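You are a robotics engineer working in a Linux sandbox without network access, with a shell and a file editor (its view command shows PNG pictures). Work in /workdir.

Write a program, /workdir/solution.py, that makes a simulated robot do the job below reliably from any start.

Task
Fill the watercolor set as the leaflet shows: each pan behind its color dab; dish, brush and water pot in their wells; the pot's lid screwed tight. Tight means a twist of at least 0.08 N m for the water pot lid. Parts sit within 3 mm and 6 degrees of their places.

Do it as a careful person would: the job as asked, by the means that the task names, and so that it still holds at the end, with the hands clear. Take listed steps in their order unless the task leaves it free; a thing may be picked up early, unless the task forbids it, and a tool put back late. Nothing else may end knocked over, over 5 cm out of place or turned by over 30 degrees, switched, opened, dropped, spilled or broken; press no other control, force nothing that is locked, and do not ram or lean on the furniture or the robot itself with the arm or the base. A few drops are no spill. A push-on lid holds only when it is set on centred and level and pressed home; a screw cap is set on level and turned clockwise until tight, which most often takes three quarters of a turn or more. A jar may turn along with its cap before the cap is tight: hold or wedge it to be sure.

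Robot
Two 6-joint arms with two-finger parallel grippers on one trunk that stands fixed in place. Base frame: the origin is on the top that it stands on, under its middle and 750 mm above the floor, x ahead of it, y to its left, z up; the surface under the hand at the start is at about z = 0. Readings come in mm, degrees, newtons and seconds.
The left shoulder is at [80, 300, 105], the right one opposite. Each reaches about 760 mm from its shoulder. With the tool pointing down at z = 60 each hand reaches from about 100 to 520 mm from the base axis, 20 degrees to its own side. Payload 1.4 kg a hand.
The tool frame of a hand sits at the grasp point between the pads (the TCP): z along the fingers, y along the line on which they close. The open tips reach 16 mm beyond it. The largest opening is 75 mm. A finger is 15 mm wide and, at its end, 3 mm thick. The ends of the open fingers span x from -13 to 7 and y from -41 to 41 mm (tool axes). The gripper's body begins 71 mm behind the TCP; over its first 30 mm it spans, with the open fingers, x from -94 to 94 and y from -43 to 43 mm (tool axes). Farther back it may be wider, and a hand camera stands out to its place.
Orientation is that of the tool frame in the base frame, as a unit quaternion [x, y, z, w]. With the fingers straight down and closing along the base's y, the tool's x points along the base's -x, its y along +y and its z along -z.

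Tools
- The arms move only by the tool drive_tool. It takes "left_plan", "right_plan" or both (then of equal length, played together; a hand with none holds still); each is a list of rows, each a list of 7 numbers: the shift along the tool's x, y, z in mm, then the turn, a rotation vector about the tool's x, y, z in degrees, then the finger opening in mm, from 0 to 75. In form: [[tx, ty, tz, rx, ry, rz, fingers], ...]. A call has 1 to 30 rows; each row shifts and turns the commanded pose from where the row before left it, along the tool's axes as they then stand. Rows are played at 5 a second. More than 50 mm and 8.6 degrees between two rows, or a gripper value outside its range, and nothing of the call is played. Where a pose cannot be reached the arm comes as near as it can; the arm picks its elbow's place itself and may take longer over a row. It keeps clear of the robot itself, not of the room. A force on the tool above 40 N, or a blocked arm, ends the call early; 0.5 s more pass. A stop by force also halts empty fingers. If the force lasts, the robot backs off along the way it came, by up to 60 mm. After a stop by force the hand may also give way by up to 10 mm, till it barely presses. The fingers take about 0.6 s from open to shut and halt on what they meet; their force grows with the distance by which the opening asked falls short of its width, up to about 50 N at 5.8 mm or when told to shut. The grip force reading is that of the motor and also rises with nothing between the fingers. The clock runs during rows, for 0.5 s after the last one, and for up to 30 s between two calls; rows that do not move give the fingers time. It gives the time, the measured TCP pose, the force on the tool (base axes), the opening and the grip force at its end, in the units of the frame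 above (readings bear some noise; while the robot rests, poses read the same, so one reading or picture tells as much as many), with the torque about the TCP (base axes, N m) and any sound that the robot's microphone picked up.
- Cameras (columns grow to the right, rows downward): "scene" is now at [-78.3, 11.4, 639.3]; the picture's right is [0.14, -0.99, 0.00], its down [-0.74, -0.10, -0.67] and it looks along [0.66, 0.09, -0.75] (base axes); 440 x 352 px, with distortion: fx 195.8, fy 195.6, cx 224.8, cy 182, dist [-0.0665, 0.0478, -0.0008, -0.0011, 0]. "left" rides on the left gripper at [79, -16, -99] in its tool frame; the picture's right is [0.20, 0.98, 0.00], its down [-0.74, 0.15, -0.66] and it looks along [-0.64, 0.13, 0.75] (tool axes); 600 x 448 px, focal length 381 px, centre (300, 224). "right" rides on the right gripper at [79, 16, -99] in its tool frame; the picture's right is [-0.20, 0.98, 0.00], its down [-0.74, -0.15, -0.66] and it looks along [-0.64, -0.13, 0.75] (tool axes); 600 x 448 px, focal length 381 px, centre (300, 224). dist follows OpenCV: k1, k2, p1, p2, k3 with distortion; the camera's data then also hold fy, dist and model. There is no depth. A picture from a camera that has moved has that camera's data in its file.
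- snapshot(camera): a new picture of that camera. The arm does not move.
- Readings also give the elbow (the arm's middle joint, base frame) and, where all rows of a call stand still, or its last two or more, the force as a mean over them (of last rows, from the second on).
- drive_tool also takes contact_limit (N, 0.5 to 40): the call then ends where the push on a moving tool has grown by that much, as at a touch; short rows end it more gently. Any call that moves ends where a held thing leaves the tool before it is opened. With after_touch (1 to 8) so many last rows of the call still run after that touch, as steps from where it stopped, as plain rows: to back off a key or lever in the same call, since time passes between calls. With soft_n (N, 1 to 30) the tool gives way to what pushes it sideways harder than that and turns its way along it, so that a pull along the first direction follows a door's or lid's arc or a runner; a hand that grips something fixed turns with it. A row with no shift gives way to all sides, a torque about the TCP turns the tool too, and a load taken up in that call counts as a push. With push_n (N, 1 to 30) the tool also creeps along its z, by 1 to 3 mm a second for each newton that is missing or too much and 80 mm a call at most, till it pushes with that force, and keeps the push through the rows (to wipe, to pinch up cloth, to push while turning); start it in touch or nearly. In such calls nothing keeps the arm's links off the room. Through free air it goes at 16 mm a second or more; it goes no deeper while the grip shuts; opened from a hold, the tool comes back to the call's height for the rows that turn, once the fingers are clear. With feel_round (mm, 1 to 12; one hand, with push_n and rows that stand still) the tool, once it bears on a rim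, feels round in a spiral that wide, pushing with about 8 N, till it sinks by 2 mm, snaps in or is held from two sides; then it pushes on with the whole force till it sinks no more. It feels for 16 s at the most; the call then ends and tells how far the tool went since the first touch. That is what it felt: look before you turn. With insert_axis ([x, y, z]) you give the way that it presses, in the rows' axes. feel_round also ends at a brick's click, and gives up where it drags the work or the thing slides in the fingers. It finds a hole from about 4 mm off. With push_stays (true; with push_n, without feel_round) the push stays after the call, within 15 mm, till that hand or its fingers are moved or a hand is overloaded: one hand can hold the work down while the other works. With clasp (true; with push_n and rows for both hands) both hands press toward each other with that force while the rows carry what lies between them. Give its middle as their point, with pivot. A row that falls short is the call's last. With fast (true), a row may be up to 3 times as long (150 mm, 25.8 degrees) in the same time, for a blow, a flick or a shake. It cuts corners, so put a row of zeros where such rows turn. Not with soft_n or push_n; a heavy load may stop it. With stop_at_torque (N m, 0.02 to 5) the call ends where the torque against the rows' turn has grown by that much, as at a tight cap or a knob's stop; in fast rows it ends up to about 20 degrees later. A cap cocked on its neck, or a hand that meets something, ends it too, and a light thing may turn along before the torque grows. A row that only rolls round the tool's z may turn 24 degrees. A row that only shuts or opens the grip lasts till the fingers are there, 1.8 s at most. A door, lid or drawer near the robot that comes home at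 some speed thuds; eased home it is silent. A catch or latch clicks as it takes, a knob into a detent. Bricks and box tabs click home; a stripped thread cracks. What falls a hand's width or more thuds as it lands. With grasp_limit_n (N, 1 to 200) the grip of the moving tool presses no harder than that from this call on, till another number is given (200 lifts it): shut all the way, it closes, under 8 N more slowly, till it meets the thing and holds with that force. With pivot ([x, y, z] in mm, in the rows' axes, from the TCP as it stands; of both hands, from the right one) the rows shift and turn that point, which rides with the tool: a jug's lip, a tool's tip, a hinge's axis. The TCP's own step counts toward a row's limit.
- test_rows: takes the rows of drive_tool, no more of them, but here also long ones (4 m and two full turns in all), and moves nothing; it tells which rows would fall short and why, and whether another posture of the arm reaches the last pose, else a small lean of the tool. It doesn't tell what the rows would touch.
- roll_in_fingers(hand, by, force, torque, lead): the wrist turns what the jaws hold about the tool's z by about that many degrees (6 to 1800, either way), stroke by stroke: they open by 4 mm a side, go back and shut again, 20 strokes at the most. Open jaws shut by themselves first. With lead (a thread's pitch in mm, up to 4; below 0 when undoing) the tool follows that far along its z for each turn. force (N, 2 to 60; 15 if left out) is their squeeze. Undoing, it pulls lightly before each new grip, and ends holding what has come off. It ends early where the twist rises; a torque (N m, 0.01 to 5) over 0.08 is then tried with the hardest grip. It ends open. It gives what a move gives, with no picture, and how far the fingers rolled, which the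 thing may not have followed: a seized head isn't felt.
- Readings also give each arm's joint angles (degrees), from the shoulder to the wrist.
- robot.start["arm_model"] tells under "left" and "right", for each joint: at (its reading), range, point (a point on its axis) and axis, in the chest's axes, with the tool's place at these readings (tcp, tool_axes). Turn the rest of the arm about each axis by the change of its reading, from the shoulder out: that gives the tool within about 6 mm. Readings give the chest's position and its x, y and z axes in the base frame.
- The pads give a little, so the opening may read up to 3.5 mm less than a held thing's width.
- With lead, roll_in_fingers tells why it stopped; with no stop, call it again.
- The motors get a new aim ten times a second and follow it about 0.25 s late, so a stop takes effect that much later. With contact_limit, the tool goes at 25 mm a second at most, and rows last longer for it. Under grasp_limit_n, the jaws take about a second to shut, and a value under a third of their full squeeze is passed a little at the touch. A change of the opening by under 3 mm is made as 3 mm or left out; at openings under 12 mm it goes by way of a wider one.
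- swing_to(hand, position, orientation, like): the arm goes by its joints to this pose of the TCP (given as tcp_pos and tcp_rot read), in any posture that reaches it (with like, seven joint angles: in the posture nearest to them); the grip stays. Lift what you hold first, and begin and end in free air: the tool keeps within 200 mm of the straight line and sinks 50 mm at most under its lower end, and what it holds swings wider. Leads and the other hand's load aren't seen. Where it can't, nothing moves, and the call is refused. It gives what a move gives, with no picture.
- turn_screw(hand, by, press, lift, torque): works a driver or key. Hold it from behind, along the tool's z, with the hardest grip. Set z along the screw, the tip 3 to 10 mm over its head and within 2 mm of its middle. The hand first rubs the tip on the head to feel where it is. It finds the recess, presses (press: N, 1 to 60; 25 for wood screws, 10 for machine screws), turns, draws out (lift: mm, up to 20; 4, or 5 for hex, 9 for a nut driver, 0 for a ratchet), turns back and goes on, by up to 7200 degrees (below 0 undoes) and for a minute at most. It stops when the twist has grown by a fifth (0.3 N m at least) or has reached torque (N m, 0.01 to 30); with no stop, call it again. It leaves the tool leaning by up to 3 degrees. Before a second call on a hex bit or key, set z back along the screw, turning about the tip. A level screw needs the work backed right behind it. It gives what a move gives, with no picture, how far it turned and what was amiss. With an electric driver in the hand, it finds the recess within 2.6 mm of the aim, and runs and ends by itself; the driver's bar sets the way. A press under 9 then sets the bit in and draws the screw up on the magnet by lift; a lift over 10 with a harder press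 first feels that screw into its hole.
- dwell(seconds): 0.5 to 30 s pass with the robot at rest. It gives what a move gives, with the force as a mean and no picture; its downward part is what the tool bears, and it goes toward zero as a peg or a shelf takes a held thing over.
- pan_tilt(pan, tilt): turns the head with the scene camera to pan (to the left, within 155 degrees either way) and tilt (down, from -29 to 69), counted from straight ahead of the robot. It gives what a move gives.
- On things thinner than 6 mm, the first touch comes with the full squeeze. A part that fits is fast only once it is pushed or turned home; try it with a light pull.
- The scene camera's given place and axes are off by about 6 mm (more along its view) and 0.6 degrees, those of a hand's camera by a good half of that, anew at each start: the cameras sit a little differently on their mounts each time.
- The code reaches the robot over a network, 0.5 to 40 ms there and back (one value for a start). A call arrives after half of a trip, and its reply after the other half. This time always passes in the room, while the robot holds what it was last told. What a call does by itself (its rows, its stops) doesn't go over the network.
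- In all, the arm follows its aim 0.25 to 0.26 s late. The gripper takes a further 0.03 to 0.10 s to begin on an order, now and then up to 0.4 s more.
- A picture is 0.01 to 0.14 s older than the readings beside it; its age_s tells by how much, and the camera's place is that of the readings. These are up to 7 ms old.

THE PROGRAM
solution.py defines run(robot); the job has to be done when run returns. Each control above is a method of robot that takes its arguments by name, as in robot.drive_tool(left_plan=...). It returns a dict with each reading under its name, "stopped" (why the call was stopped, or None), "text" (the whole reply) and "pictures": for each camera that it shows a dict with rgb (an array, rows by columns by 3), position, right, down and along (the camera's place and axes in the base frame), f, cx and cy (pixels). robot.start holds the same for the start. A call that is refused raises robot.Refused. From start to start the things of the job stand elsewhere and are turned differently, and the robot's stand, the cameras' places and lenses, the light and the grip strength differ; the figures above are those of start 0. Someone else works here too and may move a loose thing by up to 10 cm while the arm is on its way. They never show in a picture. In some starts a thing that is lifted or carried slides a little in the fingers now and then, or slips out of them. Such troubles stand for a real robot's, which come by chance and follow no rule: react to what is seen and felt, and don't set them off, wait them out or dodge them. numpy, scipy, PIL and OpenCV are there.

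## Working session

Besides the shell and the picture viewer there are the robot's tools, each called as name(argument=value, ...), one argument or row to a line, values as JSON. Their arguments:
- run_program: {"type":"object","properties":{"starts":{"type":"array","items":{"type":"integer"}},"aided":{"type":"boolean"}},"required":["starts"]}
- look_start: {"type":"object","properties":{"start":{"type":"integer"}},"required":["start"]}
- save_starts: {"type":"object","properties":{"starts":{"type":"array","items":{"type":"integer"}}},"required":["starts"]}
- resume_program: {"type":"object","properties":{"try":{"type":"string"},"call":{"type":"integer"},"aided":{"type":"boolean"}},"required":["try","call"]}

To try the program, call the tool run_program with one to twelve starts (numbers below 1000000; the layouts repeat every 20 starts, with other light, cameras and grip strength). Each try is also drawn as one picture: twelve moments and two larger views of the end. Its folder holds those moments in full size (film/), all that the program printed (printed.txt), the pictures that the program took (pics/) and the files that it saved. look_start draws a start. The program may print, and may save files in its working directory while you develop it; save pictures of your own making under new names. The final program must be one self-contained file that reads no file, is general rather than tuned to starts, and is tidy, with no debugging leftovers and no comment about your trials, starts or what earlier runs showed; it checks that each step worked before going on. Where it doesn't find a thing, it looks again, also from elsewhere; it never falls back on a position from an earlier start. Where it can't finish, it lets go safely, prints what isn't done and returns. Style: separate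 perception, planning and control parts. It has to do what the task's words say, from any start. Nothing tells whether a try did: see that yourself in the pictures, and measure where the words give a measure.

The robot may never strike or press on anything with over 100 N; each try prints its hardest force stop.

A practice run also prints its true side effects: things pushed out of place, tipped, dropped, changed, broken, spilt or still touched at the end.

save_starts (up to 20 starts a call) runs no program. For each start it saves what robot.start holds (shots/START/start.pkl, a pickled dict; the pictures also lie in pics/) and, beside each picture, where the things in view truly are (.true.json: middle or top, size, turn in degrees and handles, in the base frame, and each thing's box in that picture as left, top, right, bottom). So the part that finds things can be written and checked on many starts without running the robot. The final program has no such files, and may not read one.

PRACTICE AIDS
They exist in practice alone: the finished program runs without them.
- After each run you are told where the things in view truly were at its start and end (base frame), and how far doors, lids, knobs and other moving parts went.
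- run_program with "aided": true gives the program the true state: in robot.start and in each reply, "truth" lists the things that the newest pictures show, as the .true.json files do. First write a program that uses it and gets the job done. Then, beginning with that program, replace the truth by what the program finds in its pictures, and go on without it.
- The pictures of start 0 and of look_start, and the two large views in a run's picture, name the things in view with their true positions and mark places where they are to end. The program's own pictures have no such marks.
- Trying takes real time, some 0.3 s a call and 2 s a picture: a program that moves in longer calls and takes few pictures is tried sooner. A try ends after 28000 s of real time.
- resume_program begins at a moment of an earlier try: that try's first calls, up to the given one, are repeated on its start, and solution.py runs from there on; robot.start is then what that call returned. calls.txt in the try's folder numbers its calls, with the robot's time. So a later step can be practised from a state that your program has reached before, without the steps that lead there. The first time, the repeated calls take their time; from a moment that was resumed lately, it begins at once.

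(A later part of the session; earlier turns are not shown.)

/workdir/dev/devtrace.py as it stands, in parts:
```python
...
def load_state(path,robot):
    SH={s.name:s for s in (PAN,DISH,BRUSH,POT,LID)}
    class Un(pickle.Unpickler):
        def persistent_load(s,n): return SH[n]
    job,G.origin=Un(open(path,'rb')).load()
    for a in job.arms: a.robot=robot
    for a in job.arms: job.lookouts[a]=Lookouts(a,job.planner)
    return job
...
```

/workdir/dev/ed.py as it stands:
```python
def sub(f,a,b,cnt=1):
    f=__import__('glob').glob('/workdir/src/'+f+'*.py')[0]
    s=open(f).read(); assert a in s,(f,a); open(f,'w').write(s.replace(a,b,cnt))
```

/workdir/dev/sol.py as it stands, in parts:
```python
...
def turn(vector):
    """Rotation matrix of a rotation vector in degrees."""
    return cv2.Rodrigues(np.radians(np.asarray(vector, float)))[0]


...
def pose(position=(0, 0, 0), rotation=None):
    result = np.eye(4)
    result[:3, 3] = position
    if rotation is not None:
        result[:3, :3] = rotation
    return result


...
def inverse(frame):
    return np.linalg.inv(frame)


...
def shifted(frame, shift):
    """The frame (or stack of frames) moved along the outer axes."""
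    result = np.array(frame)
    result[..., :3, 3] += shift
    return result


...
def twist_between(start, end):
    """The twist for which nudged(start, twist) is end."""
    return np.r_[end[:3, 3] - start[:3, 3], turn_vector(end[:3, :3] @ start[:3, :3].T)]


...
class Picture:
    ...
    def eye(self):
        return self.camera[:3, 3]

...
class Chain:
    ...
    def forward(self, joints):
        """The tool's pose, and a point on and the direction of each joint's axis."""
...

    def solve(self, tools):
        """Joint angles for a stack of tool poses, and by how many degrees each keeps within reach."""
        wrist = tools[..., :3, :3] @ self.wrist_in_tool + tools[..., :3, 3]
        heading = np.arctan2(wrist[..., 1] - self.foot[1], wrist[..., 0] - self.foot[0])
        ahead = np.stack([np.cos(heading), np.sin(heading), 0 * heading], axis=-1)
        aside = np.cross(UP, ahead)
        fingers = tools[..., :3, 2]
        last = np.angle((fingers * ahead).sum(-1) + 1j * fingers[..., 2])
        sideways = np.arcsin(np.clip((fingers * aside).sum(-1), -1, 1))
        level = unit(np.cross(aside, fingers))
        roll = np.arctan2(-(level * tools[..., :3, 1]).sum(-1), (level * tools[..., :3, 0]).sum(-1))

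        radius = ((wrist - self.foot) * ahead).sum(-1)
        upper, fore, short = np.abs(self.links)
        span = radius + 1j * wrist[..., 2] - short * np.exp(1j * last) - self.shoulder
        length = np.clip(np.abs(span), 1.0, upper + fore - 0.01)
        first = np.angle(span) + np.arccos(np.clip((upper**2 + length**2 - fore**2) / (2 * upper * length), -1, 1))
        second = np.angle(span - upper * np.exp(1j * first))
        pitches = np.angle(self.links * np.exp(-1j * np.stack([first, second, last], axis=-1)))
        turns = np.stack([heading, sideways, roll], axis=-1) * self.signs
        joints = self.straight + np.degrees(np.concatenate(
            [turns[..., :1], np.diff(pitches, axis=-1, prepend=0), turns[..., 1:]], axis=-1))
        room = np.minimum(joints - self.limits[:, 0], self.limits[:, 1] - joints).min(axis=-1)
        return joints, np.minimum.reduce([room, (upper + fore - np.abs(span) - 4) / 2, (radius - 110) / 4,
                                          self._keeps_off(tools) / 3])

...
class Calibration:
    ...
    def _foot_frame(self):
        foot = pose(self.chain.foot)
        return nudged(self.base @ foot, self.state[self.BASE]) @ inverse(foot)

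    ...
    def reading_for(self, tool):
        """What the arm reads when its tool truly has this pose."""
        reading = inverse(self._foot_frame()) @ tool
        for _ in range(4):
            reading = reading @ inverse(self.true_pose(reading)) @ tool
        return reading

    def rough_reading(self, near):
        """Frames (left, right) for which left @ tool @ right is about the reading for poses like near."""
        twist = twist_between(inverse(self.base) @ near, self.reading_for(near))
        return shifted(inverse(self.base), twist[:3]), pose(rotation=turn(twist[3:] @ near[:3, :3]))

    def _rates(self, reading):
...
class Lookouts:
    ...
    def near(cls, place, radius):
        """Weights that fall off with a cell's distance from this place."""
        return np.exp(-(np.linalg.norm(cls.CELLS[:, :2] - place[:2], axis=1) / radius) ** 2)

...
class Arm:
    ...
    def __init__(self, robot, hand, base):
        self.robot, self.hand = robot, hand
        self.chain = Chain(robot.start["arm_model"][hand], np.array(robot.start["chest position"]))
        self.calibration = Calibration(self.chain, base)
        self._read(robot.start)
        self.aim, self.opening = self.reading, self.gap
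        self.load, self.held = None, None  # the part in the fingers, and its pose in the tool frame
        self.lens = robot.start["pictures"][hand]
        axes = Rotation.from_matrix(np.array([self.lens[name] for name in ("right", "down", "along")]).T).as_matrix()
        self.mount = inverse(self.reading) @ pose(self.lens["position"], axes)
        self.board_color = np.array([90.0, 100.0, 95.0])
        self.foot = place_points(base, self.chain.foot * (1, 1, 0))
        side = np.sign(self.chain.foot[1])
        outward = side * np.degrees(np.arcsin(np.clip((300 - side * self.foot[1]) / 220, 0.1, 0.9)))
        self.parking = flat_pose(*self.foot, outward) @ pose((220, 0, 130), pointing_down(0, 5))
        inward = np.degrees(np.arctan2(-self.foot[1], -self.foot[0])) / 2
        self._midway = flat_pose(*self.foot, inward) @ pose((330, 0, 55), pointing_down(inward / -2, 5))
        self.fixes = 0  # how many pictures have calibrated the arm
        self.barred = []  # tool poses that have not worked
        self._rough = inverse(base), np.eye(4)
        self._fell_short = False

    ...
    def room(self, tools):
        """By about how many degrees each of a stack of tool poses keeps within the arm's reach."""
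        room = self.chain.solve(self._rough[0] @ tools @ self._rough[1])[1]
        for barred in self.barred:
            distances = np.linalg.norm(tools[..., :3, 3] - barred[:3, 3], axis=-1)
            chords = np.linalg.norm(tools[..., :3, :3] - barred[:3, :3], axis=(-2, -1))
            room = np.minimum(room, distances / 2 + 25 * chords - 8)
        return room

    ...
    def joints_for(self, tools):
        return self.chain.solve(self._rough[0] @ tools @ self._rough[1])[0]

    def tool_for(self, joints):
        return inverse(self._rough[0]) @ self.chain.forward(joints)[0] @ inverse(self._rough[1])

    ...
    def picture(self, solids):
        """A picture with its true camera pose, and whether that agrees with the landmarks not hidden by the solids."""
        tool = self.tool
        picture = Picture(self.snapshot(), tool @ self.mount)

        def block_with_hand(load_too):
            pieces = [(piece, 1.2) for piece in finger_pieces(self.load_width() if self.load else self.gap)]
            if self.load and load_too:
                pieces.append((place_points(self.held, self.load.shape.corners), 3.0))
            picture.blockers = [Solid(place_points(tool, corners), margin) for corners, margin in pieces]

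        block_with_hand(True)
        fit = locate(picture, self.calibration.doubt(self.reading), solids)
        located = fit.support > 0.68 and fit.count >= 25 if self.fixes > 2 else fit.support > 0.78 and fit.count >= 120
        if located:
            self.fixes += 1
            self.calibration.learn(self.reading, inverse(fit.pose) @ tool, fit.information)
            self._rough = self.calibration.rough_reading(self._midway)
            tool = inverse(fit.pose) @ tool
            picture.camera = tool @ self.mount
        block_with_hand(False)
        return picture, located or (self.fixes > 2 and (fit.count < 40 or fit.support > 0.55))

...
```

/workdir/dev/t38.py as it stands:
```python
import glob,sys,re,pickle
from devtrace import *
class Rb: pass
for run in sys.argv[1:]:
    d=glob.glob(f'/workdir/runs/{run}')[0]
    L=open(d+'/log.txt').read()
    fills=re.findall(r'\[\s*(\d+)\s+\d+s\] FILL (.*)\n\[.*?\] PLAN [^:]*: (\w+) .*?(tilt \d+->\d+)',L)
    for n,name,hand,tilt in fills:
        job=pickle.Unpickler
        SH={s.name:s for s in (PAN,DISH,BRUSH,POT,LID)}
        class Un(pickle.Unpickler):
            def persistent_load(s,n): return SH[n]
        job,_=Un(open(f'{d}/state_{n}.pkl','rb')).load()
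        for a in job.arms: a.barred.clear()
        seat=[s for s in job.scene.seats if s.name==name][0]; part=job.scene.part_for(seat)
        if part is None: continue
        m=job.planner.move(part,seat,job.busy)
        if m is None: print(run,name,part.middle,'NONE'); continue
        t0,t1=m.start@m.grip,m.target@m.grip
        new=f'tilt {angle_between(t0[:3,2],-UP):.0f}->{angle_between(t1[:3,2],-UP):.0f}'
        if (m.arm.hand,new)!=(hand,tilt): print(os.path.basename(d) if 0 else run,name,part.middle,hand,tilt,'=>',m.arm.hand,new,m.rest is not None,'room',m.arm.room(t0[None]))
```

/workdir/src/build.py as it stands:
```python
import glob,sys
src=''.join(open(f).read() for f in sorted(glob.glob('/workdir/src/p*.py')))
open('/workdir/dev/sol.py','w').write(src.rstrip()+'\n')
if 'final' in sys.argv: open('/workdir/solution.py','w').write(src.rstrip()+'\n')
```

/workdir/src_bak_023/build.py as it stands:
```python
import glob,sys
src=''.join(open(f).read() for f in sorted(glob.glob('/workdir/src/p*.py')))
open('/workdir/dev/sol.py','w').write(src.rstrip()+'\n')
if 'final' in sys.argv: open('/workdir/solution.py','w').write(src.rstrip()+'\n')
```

```bash
cd /workdir/dev; python3 - <<'E'
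from ed import sub
sub('p2','''    def solve(self, tools):
        """Joint angles for a stack of tool poses, and by how many degrees each keeps within reach."""
''','''    def solve(self, tools, errors=0.0):
        """Joint readings for a stack of tool poses, and by how many degrees each keeps within reach.
        errors tells how far the joints stand beyond their readings."""
''')
sub('p2','joints = self.straight + np.degrees(np.concatenate(','joints = self.straight - errors + np.degrees(np.concatenate(')
sub('p2','''    def rough_reading(self, near):
        """Frames (left, right) for which left @ tool @ right is about the reading for poses like near."""
        twist = twist_between(inverse(self.base) @ near, self.reading_for(near))
        return shifted(inverse(self.base), twist[:3]), pose(rotation=turn(twist[3:] @ near[:3, :3]))
''','''    def simplified(self, near):
        """The true pose of the chain's base, and the joints' errors at this tool pose; enough for planning."""
        base = self._foot_frame()
        return base, self.chain.solve(inverse(base) @ near)[0] - self.chain.solve(self.reading_for(near))[0]
''')
sub('p7','        self._rough = inverse(base), np.eye(4)\n','        self._base, self._errors = base, 0.0\n')
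sub('p7','room = self.chain.solve(self._rough[0] @ tools @ self._rough[1])[1]','room = self.chain.solve(inverse(self._base) @ tools, self._errors)[1]')
sub('p7','return self.chain.solve(self._rough[0] @ tools @ self._rough[1])[0]','return self.chain.solve(inverse(self._base) @ tools, self._errors)[0]')
sub('p7','return inverse(self._rough[0]) @ self.chain.forward(joints)[0] @ inverse(self._rough[1])','return self._base @ self.chain.forward(joints + self._errors)[0]')
sub('p7','self._rough = self.calibration.rough_reading(self._midway)','self._base, self._errors = self.calibration.simplified(self._midway)')
s=open('devtrace.py').read()
s=s.replace("    for a in job.arms: a.robot=robot\n","    for a in job.arms: a.robot=robot; a._base,a._errors=a.calibration.simplified(a._midway)\n")
open('devtrace.py','w').write(s)
s=open('t38.py').read()
s=s.replace("a.barred.clear()","a.barred.clear(); a._base,a._errors=a.calibration.simplified(a._midway)")
open('t38.py','w').write(s)
E
cd ..; python3 src/build.py; grep -n _rough dev/sol.py; cd dev; python3 t38.py 030_start142 030_start146 030_start141 030_start154 033_start168 033_start164| cut -c1-150
```

```text
030_start142 pan 4 of the back row [-65.1 190.1  18.9] left tilt 0->0 => left tilt 10->10 False room [3.1]
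030_start142 dish [-138.6 -308.5   13.4] left tilt 15->0 => right tilt 15->0 False room [16.3]
030_start146 dish [-130.  -344.    15.3] right tilt 9->20 => right tilt 4->20 False room [3.5]
030_start146 lid [  91.9 -379.6   18. ] NONE
030_start141 water pot [-152.6 -265.3   18. ] right tilt 20->50 => right tilt 30->50 True room [13.9]
030_start154 water pot [-162.7 -246.1   18. ] right tilt 10->10 => left tilt 0->0 True room [13.9]
033_start168 dish [-118.4 -303.5   18.5] right tilt 22->10 => right tilt 21->10 False room [10.8]
033_start164 pan 2 of the front row [  95.4 -190.4   19. ] left tilt 0->0 => left tilt 10->10 False room [10.]
```

```bash
cd /workdir; ls; wc -l src/*.py; cat dev/t38.py; cat src/p6*.py
```

```text
dev
pics
runs
shots
solution.py
src
src_bak_023
start0
v
     4 src/build.py
   150 src/p0_head.py
   269 src/p1_edges.py
   161 src/p2_kin.py
    98 src/p3_marks.py
   399 src/p4_shapes.py
   212 src/p5_scene.py
   324 src/p6_plan.py
   181 src/p7_arm.py
   365 src/p8_job.py
  2163 total
import glob,sys,re,pickle
from devtrace import *
class Rb: pass
for run in sys.argv[1:]:
    d=glob.glob(f'/workdir/runs/{run}')[0]
    L=open(d+'/log.txt').read()
    fills=re.findall(r'\[\s*(\d+)\s+\d+s\] FILL (.*)\n\[.*?\] PLAN [^:]*: (\w+) .*?(tilt \d+->\d+)',L)
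    for n,name,hand,tilt in fills:
        job=pickle.Unpickler
        SH={s.name:s for s in (PAN,DISH,BRUSH,POT,LID)}
        class Un(pickle.Unpickler):
            def persistent_load(s,n): return SH[n]
        job,_=Un(open(f'{d}/state_{n}.pkl','rb')).load()
        for a in job.arms: a.barred.clear(); a._base,a._errors=a.calibration.simplified(a._midway)
        seat=[s for s in job.scene.seats if s.name==name][0]; part=job.scene.part_for(seat)
        if part is None: continue
        m=job.planner.move(part,seat,job.busy)
        if m is None: print(run,name,part.middle,'NONE'); continue
        t0,t1=m.start@m.grip,m.target@m.grip
        new=f'tilt {angle_between(t0[:3,2],-UP):.0f}->{angle_between(t1[:3,2],-UP):.0f}'
        if (m.arm.hand,new)!=(hand,tilt): print(os.path.basename(d) if 0 else run,name,part.middle,hand,tilt,'=>',m.arm.hand,new,m.rest is not None,'room',m.arm.room(t0[None]))

# ======================================================================================
# Planning
# ======================================================================================

class Block(NamedTuple):
    """An obstacle: a box about a frame's origin whose upright edges may be rounded."""
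    frame: np.ndarray
    half: tuple
    rounding: float = 0.0

    @staticmethod
    def upright(middle, half, top):
        return Block(pose((*middle, 0)), (*half, top))

    @staticmethod
    def around(part):
        shape = part.shape
        return Block(part.pose @ pose(shape.middle), (*shape.half, shape.height / 2), shape.rounding)

    def distances(self, points):
        beyond = np.abs((points - self.frame[:3, 3]) @ self.frame[:3, :3]) - self.half
        x, y, z = beyond[..., 0] + self.rounding, beyond[..., 1] + self.rounding, beyond[..., 2]
        level = np.hypot(x.clip(0), y.clip(0)) + np.minimum(np.maximum(x, y), 0) - self.rounding
        return np.hypot(level.clip(0), z.clip(0)) + np.minimum(np.maximum(level, z), 0)


FLOOR = [Block(pose((0, 0, -100)), (2000, 2000, 100)), Block.upright(BOARD_MIDDLE, BOARD_HALF, BOARD_TOP),
         Block.upright((0, 0), HOLDER_HALF, HOLDER_TOP), Block.upright((0, 0), HOLDER_HALF + 8, BOARD_TOP + 9)]
RESTS = [Block.upright((REST_MIDDLE[0], side * (REST_HALF[1] - 4)), (REST_HALF[0], 4), REST_TOP) for side in (1, -1)]
LEAFLET = Block(pose((LEAFLET_FOOT, 0, 0), turn((0, LEAFLET_LEAN, 0))) @ pose((100, 0, 0)), (100, 2000, 300))
TIP = np.array([-0.5, 0.0, 14.5])  # where the fingertips press on a part, in the tool frame


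def hand_points(gap):
    """Points on the outside of a hand with this opening, in the tool frame."""
    depths, *columns = np.array(FINGER_SECTIONS[::-1]).T
    points = []
    for z in (16, 11, 5, -3, -12, -30, -50):
        far, inner, outer = (np.interp(z, depths, column) for column in columns)
        xs = np.linspace(far, FINGER_NEAR_X, int((FINGER_NEAR_X - far) / (6 if z > 0 else 14)) + 2)
        points += itertools.product(xs, np.outer((1, -1), gap / 2 + np.array([inner, outer])).ravel(), [z])
    points += itertools.product(np.linspace(-94, 94, 7), (-43, -15, 15, 43), [-71])
    points += itertools.product((-125, 100), (-45, 0, 45), (-130, -200))
    return np.array(points, float)


def load_points(shape, held):
    """Points on the outside of a part that has this pose in the tool frame."""
    shares = np.linspace(0, 1, 7 if shape is BRUSH else 2, endpoint=False)
    return place_points(held, np.vstack([shape.middle + (shape.corners - shape.middle) * (1 - share, 1, 1)
                                         for share in shares]))


def clearance(tools, points, blocks):
    """For each of a stack of tool poses, how far these points of the tool frame keep from the blocks."""
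    result = np.full(len(tools), 60.0)
    span = np.linalg.norm(points, axis=1).max()
    for block in blocks:
        near = np.flatnonzero(block.distances(tools[:, :3, 3]) < (span if block is LEAFLET else 150))
        for some in np.array_split(near, 1 + len(near) // 2000):
            placed = points @ tools[some, :3, :3].transpose(0, 2, 1) + tools[some, None, :3, 3]
            result[some] = np.minimum(result[some], block.distances(placed).min(axis=1))
    return result


class Grips(NamedTuple):
    """Ways to hold a shape, by closing axis and by pitch about that axis."""
    tools: np.ndarray  # the tool's poses in the part's frame
    widths: list

    @staticmethod
    def of(shape):
        axes = [(np.eye(3), 2 * shape.half[1])]
        if shape is BRUSH:
            axes.append((turn((0, 0, 180)), 2 * shape.half[1]))
        if shape is PAN:
            axes += [(turn((0, 0, 90)), 2 * shape.half[0]), (turn((90, 0, 0)), shape.height)]
        rotations = [[axis @ pointing_down(0, pitch) for pitch in range(0, 360, 10)] for axis, _ in axes]
        shallow = UP * shape.grip_height - shape.middle
        tools = [[pose(shape.middle - rotation[2, 2] * shallow, rotation) @ pose(-TIP) for rotation in row]
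                 for row in rotations]
        return Grips(np.array(tools), [width for _, width in axes])


class Move(NamedTuple):
    """One pick and place: the part's poses before and after, and the tool's pose in its frame."""
    arm: "Arm"
    start: np.ndarray
    grip: np.ndarray
    width: float
    target: np.ndarray
    rest: np.ndarray  # where the part comes to rest at a stopover; None if the target is its seat


class Planner:
    HOVER, PICK_SLACK, RELEASE_SLACK = 38.0, 13.0, 5.0
    STOPOVER_COST = 3.0
    LID_OPENING = 2 * LID.half[1] + 14

    def __init__(self, scene, arms):
        self.scene, self.arms = scene, arms

    @classmethod
    def hover(cls, tool):
        """The pose from which the hand looks at a part before it goes in to this tool pose."""
        return tool @ pose(-UP * cls.HOVER)

    def obstacles(self, arm, ignore=()):
        """What the hand has to keep clear of, besides the floor."""
        blocks = [Block.around(part) for part in self.scene.parts if part not in ignore] + RESTS + [LEAFLET]
        for other in self.arms:
            blocks.append(Block.upright(other.foot[:2], (40, 105), 22))
            if other is not arm:
                blocks.append(Block(other.parking @ pose((0, 0, -120)), (130, 70, 150)))
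        return blocks

    def _costs(self, arm, tools, gap, blocks, lift=25, steepest=50):
        """How awkward each tool pose is for this arm, which also has to hover behind it and to lift from it."""
        shape, tools = tools.shape[:-2], tools.reshape(-1, 4, 4)
        tilts = np.degrees(np.arccos(np.clip(-tools[:, 2, 2], -1, 1)))
        usable = np.flatnonzero(tilts <= steepest + 1)
        stations = tools[usable], shifted(tools[usable], UP * lift), self.hover(tools[usable])
        room = np.min([arm.room(station) for station in stations], axis=0)
        usable, room = usable[room > 2], room[room > 2]
        points = hand_points(gap)
        beside, below = clearance(tools[usable], points, blocks), clearance(tools[usable], points, FLOOR)
        cost = (tilts[usable] / 28) ** 2 + 2 * (1 - room / 14).clip(0) ** 2 + 3 * (1 - beside / 7).clip(0) ** 2
        costs = np.full(len(tools), np.inf)
        costs[usable] = np.where((beside > 0.4) & (below > -3.5), cost + 0.4 * (2.5 - below).clip(0), np.inf)
        return costs.reshape(shape)

    def _grip_costs(self, part, frames, seat=None):
        """Costs by frame, arm, closing axis and pitch of holding the part there, and its best turn for each."""
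        grips, turns = Grips.of(part.shape), np.array(part.shape.turns)
        slack = self.RELEASE_SLACK if seat else self.PICK_SLACK
        limits = (seat.depth - seat.travel + 18, 0 if seat.shape is LID else 30) if seat else ()
        costs = np.array([[self._costs(arm, (frames[:, None] @ turns)[:, :, None] @ tools, width + slack,
                                       self.obstacles(arm, [part]), *limits)
                           for tools, width in zip(*grips)] for arm in self.arms]).transpose(2, 0, 1, 4, 3)
        return costs.min(axis=-1), costs.argmin(axis=-1)

    def _stopovers(self, part):
        """Poses in which the part may be set down on free parts of the board."""
        shape, rotations = part.shape, turned_around([np.eye(3)], 15, 360 // part.shape.symmetry)
        if part.pose[2, 2] < 0.7:
            lying = [turn((0, 90, 0))] + ([turn((90, 0, 0))] if shape is PAN else [])
            rotations += turned_around(lying, 15)
        spots = np.array(list(itertools.product((-65, -15, 35, 85), (-300, -240, -190, 190, 240, 300), [20])), float)
        blocks = [Block.around(other) for other in self.scene.parts if other is not part] + FLOOR[2:]
        free = np.min([block.distances(spots) for block in blocks], axis=0) > np.hypot(*shape.half) + 14
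        return np.array([shape.at(np.r_[spot[:2], shape.rest_height(rotation, spot)], rotation)
                         for spot in spots[free] for rotation in rotations]).reshape(-1, 4, 4)

    def move(self, part, seat, busy):
        """The first move of the cheapest way to bring a part to its seat, or None. busy is the arm in use."""
        grips, turns = Grips.of(part.shape), part.shape.turns
        (pick,), (pick_turns,) = self._grip_costs(part, part.pose[None])
        (place,), (place_turns,) = self._grip_costs(part, seat.landing[None], seat)
        pick = pick + np.array([0.0 if arm is busy else 0.3 for arm in self.arms])[:, None, None]
        onward = place
        stops = self._stopovers(part) if (pick + place).min() > self.STOPOVER_COST + 1 else []
        if len(stops):
            take, stop_turns = self._grip_costs(part, stops)
            slips = (0,) if part.pose[2, 2] > 0.7 else (0, 1, -1, 2, -2)  # set down askew, it rocks onto its face
            risk = np.where(stops[:, 2, 2] > 0.7, 0.4, 1.2)[:, None, None, None]
            leave = np.array([np.roll(take, -slip, axis=-1) + risk * slip ** 2 for slip in slips])
            for _ in range(3):
                values = (take + onward).min(axis=(1, 2, 3)) + self.STOPOVER_COST
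                by_stop = leave + values[:, None, None, None]
                onward = np.minimum(place, by_stop.min(axis=(0, 1)))
        choice = side, axis, pitch = np.unravel_index((pick + onward).argmin(), pick.shape)
        if not np.isfinite(pick[choice] + onward[choice]):
            return None
        grip, target, rest = grips.tools[axis, pitch], seat.landing @ turns[place_turns[choice]], None
        if onward[choice] < place[choice]:
            slip, stop = np.unravel_index(by_stop[(..., *choice)].argmin(), by_stop.shape[:2])
            pitch = (pitch + slips[slip]) % grips.tools.shape[1]
            rest = stops[stop] @ turns[stop_turns[stop, side, axis, pitch]]
            target = rest @ grips.tools[axis, pitch] @ inverse(grip)
        return Move(self.arms[side], part.pose @ turns[pick_turns[choice]], grip, grips.widths[axis], target, rest)

    def widest_opening(self, arm, tool, part, width, most):
        """The widest opening, up to most beyond the part's width, at which the fingers keep off the neighbours."""
        for slack in np.arange(most, self.RELEASE_SLACK, -2):
            gap = min(width + slack, FULL_OPENING)
            if clearance(tool[None], hand_points(gap), self.obstacles(arm, [part]))[0] > slack / 4:
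                return gap
        return width + self.RELEASE_SLACK

    def route(self, arm, goal, gap):
        """Tool poses from where the hand is to goal, as low as the things in the way allow."""
        start = arm.tool
        first, last = arm.joints_for(start), arm.joints_for(goal)
        shares = np.linspace(0, 1, 2 + int(max(apart(start, goal)[0] / 20, np.abs(last - first).max() / 7)))[:, None]
        tools = np.array([arm.tool_for(joints) for joints in first + shares * (last - first)])
        tools[0], tools[-1] = start, goal
        line = start[:3, 3] + shares * (goal[:3, 3] - start[:3, 3]) - arm.foot
        radii = np.linalg.norm(line[:, :2], axis=1, keepdims=True)
        line[:, :2] *= np.maximum(min(radii[0, 0], radii[-1, 0], 230) / radii, 1)
        tools[:, :3, 3] = line + arm.foot

        points = hand_points(max(gap, arm.gap))
        if arm.load:
            points = np.vstack([points, load_points(arm.load.shape, arm.held)])
        blocks = [Block.around(part) for part in self.scene.parts] + FLOOR + RESTS
        blocks += [Block.upright(part.middle[:2], (125, 125), part.corners[:, 2].max())  # it may have been moved
                   for part in self.scene.parts if ground_height(*part.middle[:2]) < HOLDER_TOP]
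        lifts = np.arange(0, 100, 4.0)
        free = np.array([clearance(shifted(tools, UP * lift), points, blocks) for lift in lifts]) > 7
        heights = tools[:, 2, 3] + lifts[free.argmax(axis=0)]
        heights = np.max([np.r_[heights[1:], 0], heights, np.r_[0, heights[:-1]]], axis=0)
        tools[:, 2, 3] = np.minimum(np.maximum.accumulate(heights), np.maximum.accumulate(heights[::-1])[::-1])
        return arm.within_reach([*tools, goal])

    def spot_for_load(self, arm):
        """A pose on the board in which the hand can set down its load as it holds it, or None."""
        frames = (self._stopovers(arm.load)[:, None] @ np.array(arm.load.shape.turns)).reshape(-1, 4, 4)
        tools = frames @ inverse(arm.held)
        costs = self._costs(arm, tools, arm.load_width() + self.PICK_SLACK, self.obstacles(arm), steepest=60)
        costs += np.abs(arm.joints_for(tools) - arm.joints_for(arm.tool)).max(axis=-1) / 100
        return frames[costs.argmin()] if np.isfinite(costs).any() else None

    def ways_in(self, arm, seat, target):
        """The corners (or edges) with which the load can dip into its seat, the easiest first."""
        ways = [(0, 1), (0, -1), (1, 0), (-1, 0)] if seat.shape.round else list(itertools.product((1, -1), repeat=2))
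        ease = {}
        for signs in ways:
            tools = np.array(self.entry(seat, target, signs)) @ inverse(arm.held)
            room = arm.room(tools).min()
            beside = clearance(tools, hand_points(arm.load_width()), self.obstacles(arm) + FLOOR).min()
            if room > -1 and beside > -5:
                ease[signs] = min(room, 10) / 10 + min(beside, 2) / 4
        return sorted(ease, key=ease.get, reverse=True)

    @staticmethod
    def brush_entry(target):
        """Poses of the brush on its way into its slot: the handle's end dips in and slides against the slot's
        end. The fingers are wider than the slot, so the brush falls the last bit."""
        end = BRUSH.half[0] * X_AXIS
        return [target @ pose((-push, 0, height) - end, turn((0, -lean, 0))) @ pose(end)
                for push, height, lean in ((-2.5, 10, 3.7), (-2.5, 1, 3.7), (4, 1, 3.7), (2.5, 0.3, 1.2))]

    @staticmethod
    def entry(seat, target, signs):
        """Poses of a part on its way into a close-fitting seat: one corner (or edge) dips in first, slides
        against the wall, and guides the rest in."""
        shape, slack, dipped = seat.shape, 2.8, seat.depth - 3.3
        low = np.r_[np.multiply(signs, shape.half), 0]
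        runs = np.multiply(shape.half, 1 if shape.round else 2) - (0 if shape.round else slack)
        slopes = np.degrees(np.arctan(3.6 / runs)) * signs
        lean = np.array([-slopes[1], slopes[0], 0])

        def station(push, height, share):
            return target @ pose(low + np.r_[np.multiply(push, signs), height], turn(share * lean)) @ pose(-low)

        return [station(-slack, seat.depth + 5, 1), station(-slack, dipped, 1), station(4.5, dipped, 1),
                station(3.5, dipped - 1.5, 0.4), station(1.5, -0.5, 0), station(0, -1.5, 0)]

    def stroke(self, arm, seat):
        """The widest run of yaws, in clockwise order, through which the hand can turn the seated lid."""
        fitting = []
        for yaw in range(180, -180, -6):
            tools = np.array([self.lid_grip(seat, yaw, height) for height in (0, seat.travel + 4)])
            fitting.append((yaw, arm.room(tools).min() > 3 and abs(arm.joints_for(tools[0])[5]) < 80
                            and clearance(tools, hand_points(FULL_OPENING), [LEAFLET]).min() > 10))
        runs = [[yaw for yaw, _ in run] for fits, run in itertools.groupby(fitting, lambda pair: pair[1]) if fits]
        return max(runs, key=len, default=[])

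    @staticmethod
    def lid_grip(seat, yaw, height):
        return pose(seat.goal[:3, 3] + UP * (LID.grip_height + height), pointing_down(yaw)) @ pose(-TIP)


class Lookouts:
    """The poses from which an arm can look at the work area, and the cells that each of them shows."""
    GAP = 30.0
    CELLS = np.array(list(itertools.product(np.arange(-185, 150, 20), np.arange(-520, 521, 20), [Ground.LEVEL])))
    ON_HOLDER = (np.abs(CELLS[:, :2]) < HOLDER_HALF).all(axis=1)
    LIKELIHOOD = np.where((np.abs(CELLS[:, :2] - BOARD_MIDDLE) < BOARD_HALF).all(axis=1), 1.0, 0.4)

    def __init__(self, arm, planner):
        tools = []
        for x, y, z in itertools.product(range(-140, 141, 35), range(-480, 481, 40), (100, 125)):
            heading = np.degrees(np.arctan2(y - arm.foot[1], x - arm.foot[0]))
            tools += [pose((x, y, z), pointing_down(heading + yaw, pitch))
                      for yaw in (-50, 0, 50) for pitch in ((-20, -8, 5) if z == 100 else (0, 15))]
        tools = np.array(tools)
        tools = tools[arm.room(tools) > 8]
        self.tools = tools[clearance(tools, hand_points(self.GAP), planner.obstacles(arm)) > 30]
        self.arm, self.joints = arm, arm.joints_for(self.tools)

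        lens = Picture(arm.lens, arm.mount)
        clear = np.zeros(lens.size[::-1], np.uint8)
        clear[1:lens.BODY_ROW, 1:-1] = 1
        for piece in finger_pieces(self.GAP):
            cv2.fillConvexPoly(clear, cv2.convexHull(lens.project(piece).clip(-999, 1999).astype(np.int32)), 0)
        margins = cv2.distanceTransform(clear, cv2.DIST_L2, 3)
        local = (self.CELLS - self.tools[:, None, :3, 3]) @ self.tools[:, :3, :3]
        ranges = np.linalg.norm(local - lens.eye, axis=-1)
        free_around = sample(margins, lens.project(local).clip(-5, 999))[..., 0] * ranges / lens.focal
        self.shows = (free_around > 24) & (ranges < 285)
        self.nearness = 200 / ranges

    @classmethod
    def near(cls, place, radius):
        """Weights that fall off with a cell's distance from this place."""
        return np.exp(-(np.linalg.norm(cls.CELLS[:, :2] - place[:2], axis=1) / radius) ** 2)

    def around_holder(self, count):
        """High lookouts that show much of the holder, each in a posture unlike those before."""
        shown = (self.shows @ self.ON_HOLDER.astype(float)) * (self.tools[:, 2, 3] > 110)
        chosen, good = [shown.argmax()], np.flatnonzero(shown > 0.6 * shown.max())
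        while len(chosen) < count:
            unlike = np.linalg.norm(self.joints[good, None] - self.joints[chosen], axis=2).min(axis=1)
            chosen.append(good[(unlike * shown[good]).argmax()])
        return chosen

    def worths(self, weights, tried):
        """How much weight each lookout shows, less for a far view, a long way and one like those tried."""
        ways = np.abs(self.joints - self.arm.joints_for(self.arm.tool)).max(axis=1)
        fresh = (np.linalg.norm(self.tools[:, None, :3, 3] - self.tools[tried, :3, 3], axis=2) > 60).all(axis=1)
        return (self.shows * self.nearness) @ weights * fresh / (1 + ways / 200)
```

```bash
cd /workdir; cat src/p0*.py src/p2*.py
```

```text
"""Fill the watercolor set: pans, brush, dish, water pot and the pot's lid.

All work is done in the *set frame*: its origin lies on the table under the middle of the wooden
holder, x points away from the robot, y to the left and z up. Lengths are in mm, angles in degrees.
The arms' readings are several degrees off, so each hand camera picture of the holder or the board
also calibrates its arm.
"""
import itertools
from dataclasses import dataclass, field
from typing import NamedTuple

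import cv2
import numpy as np
from scipy.ndimage import gaussian_filter1d
from scipy.optimize import linear_sum_assignment
from scipy.spatial import ConvexHull
from scipy.spatial.transform import Rotation

# ======================================================================================
# Dimensions of the set and of the hand
# ======================================================================================

BOARD_MIDDLE, BOARD_HALF, BOARD_TOP, BOARD_RIM = np.array([20.0, 0.0]), np.array([135.0, 440.0]), 12.0, 6.1
REST_MIDDLE, REST_HALF, REST_FLOOR, REST_TOP = (124.5, 0.0), (8.5, 39.0), 19.0, 25.0  # the brush's two rests
HOLDER_HALF, HOLDER_TOP = np.array([70.0, 135.0]), 30.0
PAN_WELLS = [(x, 112.0 - 29.0 * k) for x in (46.0, -6.0) for k in range(6)]  # in the leaflet's order
PAN_WELL_HALF = (16.33, 11.33)
DAB_OFFSET, DAB_HALF = -22.5, (4.0, 9.8)
BRUSH_WELL, BRUSH_WELL_HALF = (-51.9, 40.0), (4.35, 71.5)
DISH_WELL, DISH_WELL_RADIUS = (-29.9, -94.1), 26.4
POT_WELL, POT_WELL_HALF = (38.1, -98.1), (18.33, 18.33)
PAN_WELL_DEPTH, BRUSH_WELL_DEPTH, DISH_WELL_DEPTH, POT_WELL_DEPTH = 6.0, 4.7, 5.0, 12.0
LID_DEPTH, LID_TRAVEL, LID_LEAD = 8.0, 4.3, 3.0  # how far the tight lid reaches down the neck, and how far it screws
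LEAFLET_FOOT, LEAFLET_LEAN = 166.0, 24.0

FULL_OPENING = 75.0
# A finger's outline as its camera sees it (tool axes; y counts outward from the jaw's face).
FINGER_OUTLINE = np.array([[6.03, 22.35, -48.0], [5.74, 7.61, -12.24], [5.68, 2.69, 15.58],
                           [4.39, 0.25, 16.03], [-7.62, -0.35, 13.05], [-68.0, 3.08, -55.0]])
# A finger's cross-sections: z, far x, inner y, outer y.
FINGER_SECTIONS = [(16.0, -6.5, 0.0, 2.7), (-12.0, -30.0, 1.0, 7.6), (-50.0, -64.0, 3.0, 23.0),
                   (-66.0, -76.0, 3.5, 25.0)]
FINGER_NEAR_X = 6.0


# ======================================================================================
# Geometry
# ======================================================================================

X_AXIS, Y_AXIS, UP = np.eye(3)


def turn(vector):
    """Rotation matrix of a rotation vector in degrees."""
    return cv2.Rodrigues(np.radians(np.asarray(vector, float)))[0]


def turn_vector(matrix):
    return np.degrees(Rotation.from_matrix(matrix).as_rotvec())


def pose(position=(0, 0, 0), rotation=None):
    result = np.eye(4)
    result[:3, 3] = position
    if rotation is not None:
        result[:3, :3] = rotation
    return result


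def flat_pose(x, y, z, yaw=0.0):
    return pose((x, y, z), turn((0, 0, yaw)))


def inverse(frame):
    return np.linalg.inv(frame)


def place_points(frame, points):
    return np.asarray(points, float) @ frame[:3, :3].T + frame[:3, 3]


def shifted(frame, shift):
    """The frame (or stack of frames) moved along the outer axes."""
    result = np.array(frame)
    result[..., :3, 3] += shift
    return result


def nudged(frame, twist):
    """The frame shifted by twist[:3] and turned about its own origin by twist[3:] (outer axes)."""
    return pose(frame[:3, 3] + twist[:3], turn(twist[3:]) @ frame[:3, :3])


def twist_between(start, end):
    """The twist for which nudged(start, twist) is end."""
    return np.r_[end[:3, 3] - start[:3, 3], turn_vector(end[:3, :3] @ start[:3, :3].T)]


def apart(first, second):
    """Distance and angle between two poses."""
    twist = twist_between(first, second)
    return np.linalg.norm(twist[:3]), np.linalg.norm(twist[3:])


def unit(vector):
    vector = np.asarray(vector, float)
    return vector / np.maximum(np.linalg.norm(vector, axis=-1, keepdims=True), 1e-9)


def angle_between(first, second):
    return np.degrees(np.arccos(np.clip(unit(first) @ unit(second), -1, 1)))


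def pointing_down(yaw, pitch=0.0, roll=0.0):
    """Tool rotation with the fingers down, the camera looking toward yaw, the fingers pitched that way."""
    return turn((0, 0, yaw)) @ turn((0, -pitch, 0)) @ turn((roll, 0, 0)) @ np.diag([-1.0, 1.0, -1.0])


def spread(*deviations):
    """Covariance of independent values with these standard deviations."""
    return np.diag(np.square(np.concatenate([np.atleast_1d(d) for d in deviations]).astype(float)))


def box_corners(half, bottom, top):
    return np.array(list(itertools.product((-half[0], half[0]), (-half[1], half[1]), (bottom, top))), float)


def cylinder_corners(radius, bottom, top):
    angles = np.radians(np.arange(0, 360, 22.5))
    return np.array([(radius * np.cos(a), radius * np.sin(a), z) for a in angles for z in (bottom, top)])


def finger_pieces(gap):
    """Corners of the convex pieces of both fingers, in the tool frame."""
    pieces = []
    for side in (1, -1):
        rings = [[(x, side * (gap / 2 + y), z) for x in (FINGER_NEAR_X, far) for y in (inner, outer)]
                 for z, far, inner, outer in FINGER_SECTIONS]
        pieces += [np.array(lower + upper) for lower, upper in zip(rings, rings[1:])]
    return pieces


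def ground_height(x, y):
    """Height of what a part would rest on at these places."""
    tops = ((BOARD_MIDDLE, BOARD_HALF, BOARD_TOP), ((0, 0), HOLDER_HALF, HOLDER_TOP),
            (REST_MIDDLE, (3, REST_HALF[1]), REST_FLOOR))
    return np.max([top * ((np.abs(x - middle[0]) < half[0]) & (np.abs(y - middle[1]) < half[1]))
                   for middle, half, top in tops], axis=0)


# ======================================================================================
# Perception: where the hands truly are
# ======================================================================================

class Chain:
    """The nominal kinematics of one arm in the base frame: a yaw joint, three pitch joints, a
    sideways wrist joint and a roll joint."""
    TRUNK = (-63.0, 0.0)
    # The camera, the gripper's body, the wrist and the fingers (tool axes), and how near each may come to the columns.
    LEAST_DISTANCES = (((83, 0, -134), (65, 65, 75)), ((-32, 0, -80), (128, 125, 140)),
                       ((-44, 0, -166), (100, 178, 115)), ((0, 0, -31), (108, 110, 120)))

    def __init__(self, model, chest):
        used = [i for i, (low, high) in enumerate(model["range"]) if high > low]
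        self.home, self.limits = np.array(model["at"])[used], np.array(model["range"])[used]
        self.points, self.axes = np.array(model["point"])[used] + chest, unit(np.array(model["axis"])[used])
        tool_axes = Rotation.from_matrix(np.array(model["tool_axes"]).T).as_matrix()
        self.tool = pose(np.array(model["tcp"]) + chest, tool_axes)
        self.foot = self.points[0]

        self.straight = np.r_[0, self.home[1:4], 90, 0]
        tool, points, axes = self.forward(self.straight)
        wrist = points[5] + axes[5] * ((points[4] - points[5]) @ axes[5])
        self.wrist_in_tool = place_points(inverse(tool), wrist)
        planar = [complex(p[0] - self.foot[0], p[2]) for p in (*points[1:4], wrist)]
        self.shoulder, self.links = planar[0], np.diff(planar)
        self.signs = np.sign([axes[0][2], axes[4] @ np.cross(tool[:3, 2], Y_AXIS), axes[5] @ tool[:3, 2]])

    def forward(self, joints):
        """The tool's pose, and a point on and the direction of each joint's axis."""
        moved, points, axes = np.eye(4), [], []
        for point, axis, angle in zip(self.points, self.axes, joints - self.home):
            points.append(place_points(moved, point))
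            axes.append(moved[:3, :3] @ axis)
            rotation = turn(axis * angle)
            moved = moved @ pose(point - rotation @ point, rotation)
        return moved @ self.tool, np.array(points), np.array(axes)

    def solve(self, tools, errors=0.0):
        """Joint readings for a stack of tool poses, and by how many degrees each keeps within reach.
        errors tells how far the joints stand beyond their readings."""
        wrist = tools[..., :3, :3] @ self.wrist_in_tool + tools[..., :3, 3]
        heading = np.arctan2(wrist[..., 1] - self.foot[1], wrist[..., 0] - self.foot[0])
        ahead = np.stack([np.cos(heading), np.sin(heading), 0 * heading], axis=-1)
        aside = np.cross(UP, ahead)
        fingers = tools[..., :3, 2]
        last = np.angle((fingers * ahead).sum(-1) + 1j * fingers[..., 2])
        sideways = np.arcsin(np.clip((fingers * aside).sum(-1), -1, 1))
        level = unit(np.cross(aside, fingers))
        roll = np.arctan2(-(level * tools[..., :3, 1]).sum(-1), (level * tools[..., :3, 0]).sum(-1))

        radius = ((wrist - self.foot) * ahead).sum(-1)
        upper, fore, short = np.abs(self.links)
        span = radius + 1j * wrist[..., 2] - short * np.exp(1j * last) - self.shoulder
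        length = np.clip(np.abs(span), 1.0, upper + fore - 0.01)
        first = np.angle(span) + np.arccos(np.clip((upper**2 + length**2 - fore**2) / (2 * upper * length), -1, 1))
        second = np.angle(span - upper * np.exp(1j * first))
        pitches = np.angle(self.links * np.exp(-1j * np.stack([first, second, last], axis=-1)))
        turns = np.stack([heading, sideways, roll], axis=-1) * self.signs
        joints = self.straight - errors + np.degrees(np.concatenate(
            [turns[..., :1], np.diff(pitches, axis=-1, prepend=0), turns[..., 1:]], axis=-1))
        room = np.minimum(joints - self.limits[:, 0], self.limits[:, 1] - joints).min(axis=-1)
        return joints, np.minimum.reduce([room, (upper + fore - np.abs(span) - 4) / 2, (radius - 110) / 4,
                                          self._keeps_off(tools) / 3])

    def _keeps_off(self, tools):
        """How far the hand keeps off three columns: the arm's own foot, the other arm's foot and the trunk."""
        columns = np.array([self.foot[:2], self.foot[:2] * (1, -1), self.TRUNK])
        return np.min([np.linalg.norm((tools @ np.r_[point, 1])[..., None, :2] - columns, axis=-1) - least
                       for point, least in self.LEAST_DISTANCES], axis=(0, -1))


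class Calibration:
    """A Kalman filter for the errors between an arm's readings and its hand's true pose."""
    BASE, OFFSET, SAG, TOOL, WANDER = slice(0, 6), slice(6, 12), slice(12, 18), slice(18, 24), slice(24, 30)
    WANDER_SPREAD = spread([0.5] * 3, [0.1] * 3)
    JITTER = spread([0] * 24, [0.15] * 3, [0.05] * 3)
    LINK_MASSES = (1.5, 1.0, 0.5, 0.4, 0.7)

    def __init__(self, chain, base):
        self.chain, self.base = chain, base
        self.state = np.zeros(30)
        self.state[self.SAG] = (0, 0.06, 0.22, 0.3, 0.6, 0)
        self.covariance = spread([14, 14, 4, 1, 1, 1.5], [0.5, 0.7, 1.2, 2.5, 1.5, 2.5],
                                 [0.01, 0.04, 0.2, 0.3, 0.5, 0.01], [0.7] * 3, [0.15] * 3, [0.5] * 3, [0.1] * 3)

    def _loads(self, tool, points, axes):
        """The torque of gravity about each joint, in N m."""
        middles = [(points[1] + points[2]) / 2, (points[2] + points[3]) / 2, points[4], points[5],
                   place_points(tool, (-30, 0, -110))]
        loads = np.zeros(6)
        for link, (middle, mass) in enumerate(zip(middles, self.LINK_MASSES), start=2):
            loads[:link] += (axes[:link] * np.cross(middle - points[:link], (0, 0, -0.00981 * mass))).sum(axis=1)
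        return loads

    def _foot_frame(self):
        foot = pose(self.chain.foot)
        return nudged(self.base @ foot, self.state[self.BASE]) @ inverse(foot)

    def _model(self, reading):
        joints = self.chain.solve(reading)[0]
        nominal, points, axes = self.chain.forward(joints)
        loads = self._loads(nominal, points, axes)
        bent, points, axes = self.chain.forward(joints + self.state[self.OFFSET] + self.state[self.SAG] * loads)
        base = self._foot_frame()
        tool = base @ bent @ inverse(nominal) @ reading @ nudged(np.eye(4), self.state[self.TOOL])
        return nudged(tool, self.state[self.WANDER]), place_points(base, points), axes @ base[:3, :3].T, loads

    def true_pose(self, reading):
        return self._model(reading)[0]

    def reading_for(self, tool):
        """What the arm reads when its tool truly has this pose."""
        reading = inverse(self._foot_frame()) @ tool
        for _ in range(4):
            reading = reading @ inverse(self.true_pose(reading)) @ tool
        return reading

    def simplified(self, near):
        """The true pose of the chain's base, and the joints' errors at this tool pose; enough for planning."""
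        base = self._foot_frame()
        return base, self.chain.solve(inverse(base) @ near)[0] - self.chain.solve(self.reading_for(near))[0]

    def _rates(self, reading):
        """How a twist of the hand about the set frame's origin follows from a change of the state."""
        tool, points, axes, loads = self._model(reading)

        def rigid(origin, directions):
            return np.block([[directions, np.radians(np.cross(origin, directions.T)).T],
                             [np.zeros((3, 3)), directions]])

        joints = np.vstack([np.radians(np.cross(points, axes)).T, axes.T])
        return np.hstack([rigid(points[0], np.eye(3)), joints, joints * loads,
                          rigid(tool[:3, 3], tool[:3, :3]), rigid(tool[:3, 3], np.eye(3))])

    def doubt(self, reading):
        """Covariance of the hand's pose, as a twist about the set frame's origin."""
        rates = self._rates(reading)
        return rates @ (self.covariance + self.JITTER) @ rates.T

    def moved(self, distance):
        """Lets the small errors that the model does not explain drift with the way travelled."""
        keep = np.ones(30)
        keep[self.WANDER] = np.exp(-distance / 80)
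        self.state *= keep
        self.covariance *= np.outer(keep, keep)
        self.covariance[self.WANDER, self.WANDER] += (1 - keep[-1] ** 2) * self.WANDER_SPREAD

    def learn(self, reading, found, information):
        """Takes in the tool pose that an edge fit found, beginning at the predicted pose and its doubt."""
        def miss():
            return twist_between(np.eye(4), found @ inverse(self.true_pose(reading)))

        before, pull = self.state, np.linalg.solve(self.doubt(reading), miss())
        for _ in range(3):
            rates = self._rates(reading)
            gain = self.covariance @ rates.T @ np.linalg.inv(np.eye(6) + information @ self.doubt(reading))
            self.state = before + gain @ (information @ (miss() + rates @ (self.state - before)) + pull)
        self.covariance -= gain @ information @ rates @ self.covariance
        self.covariance = (self.covariance + self.covariance.T) / 2
```

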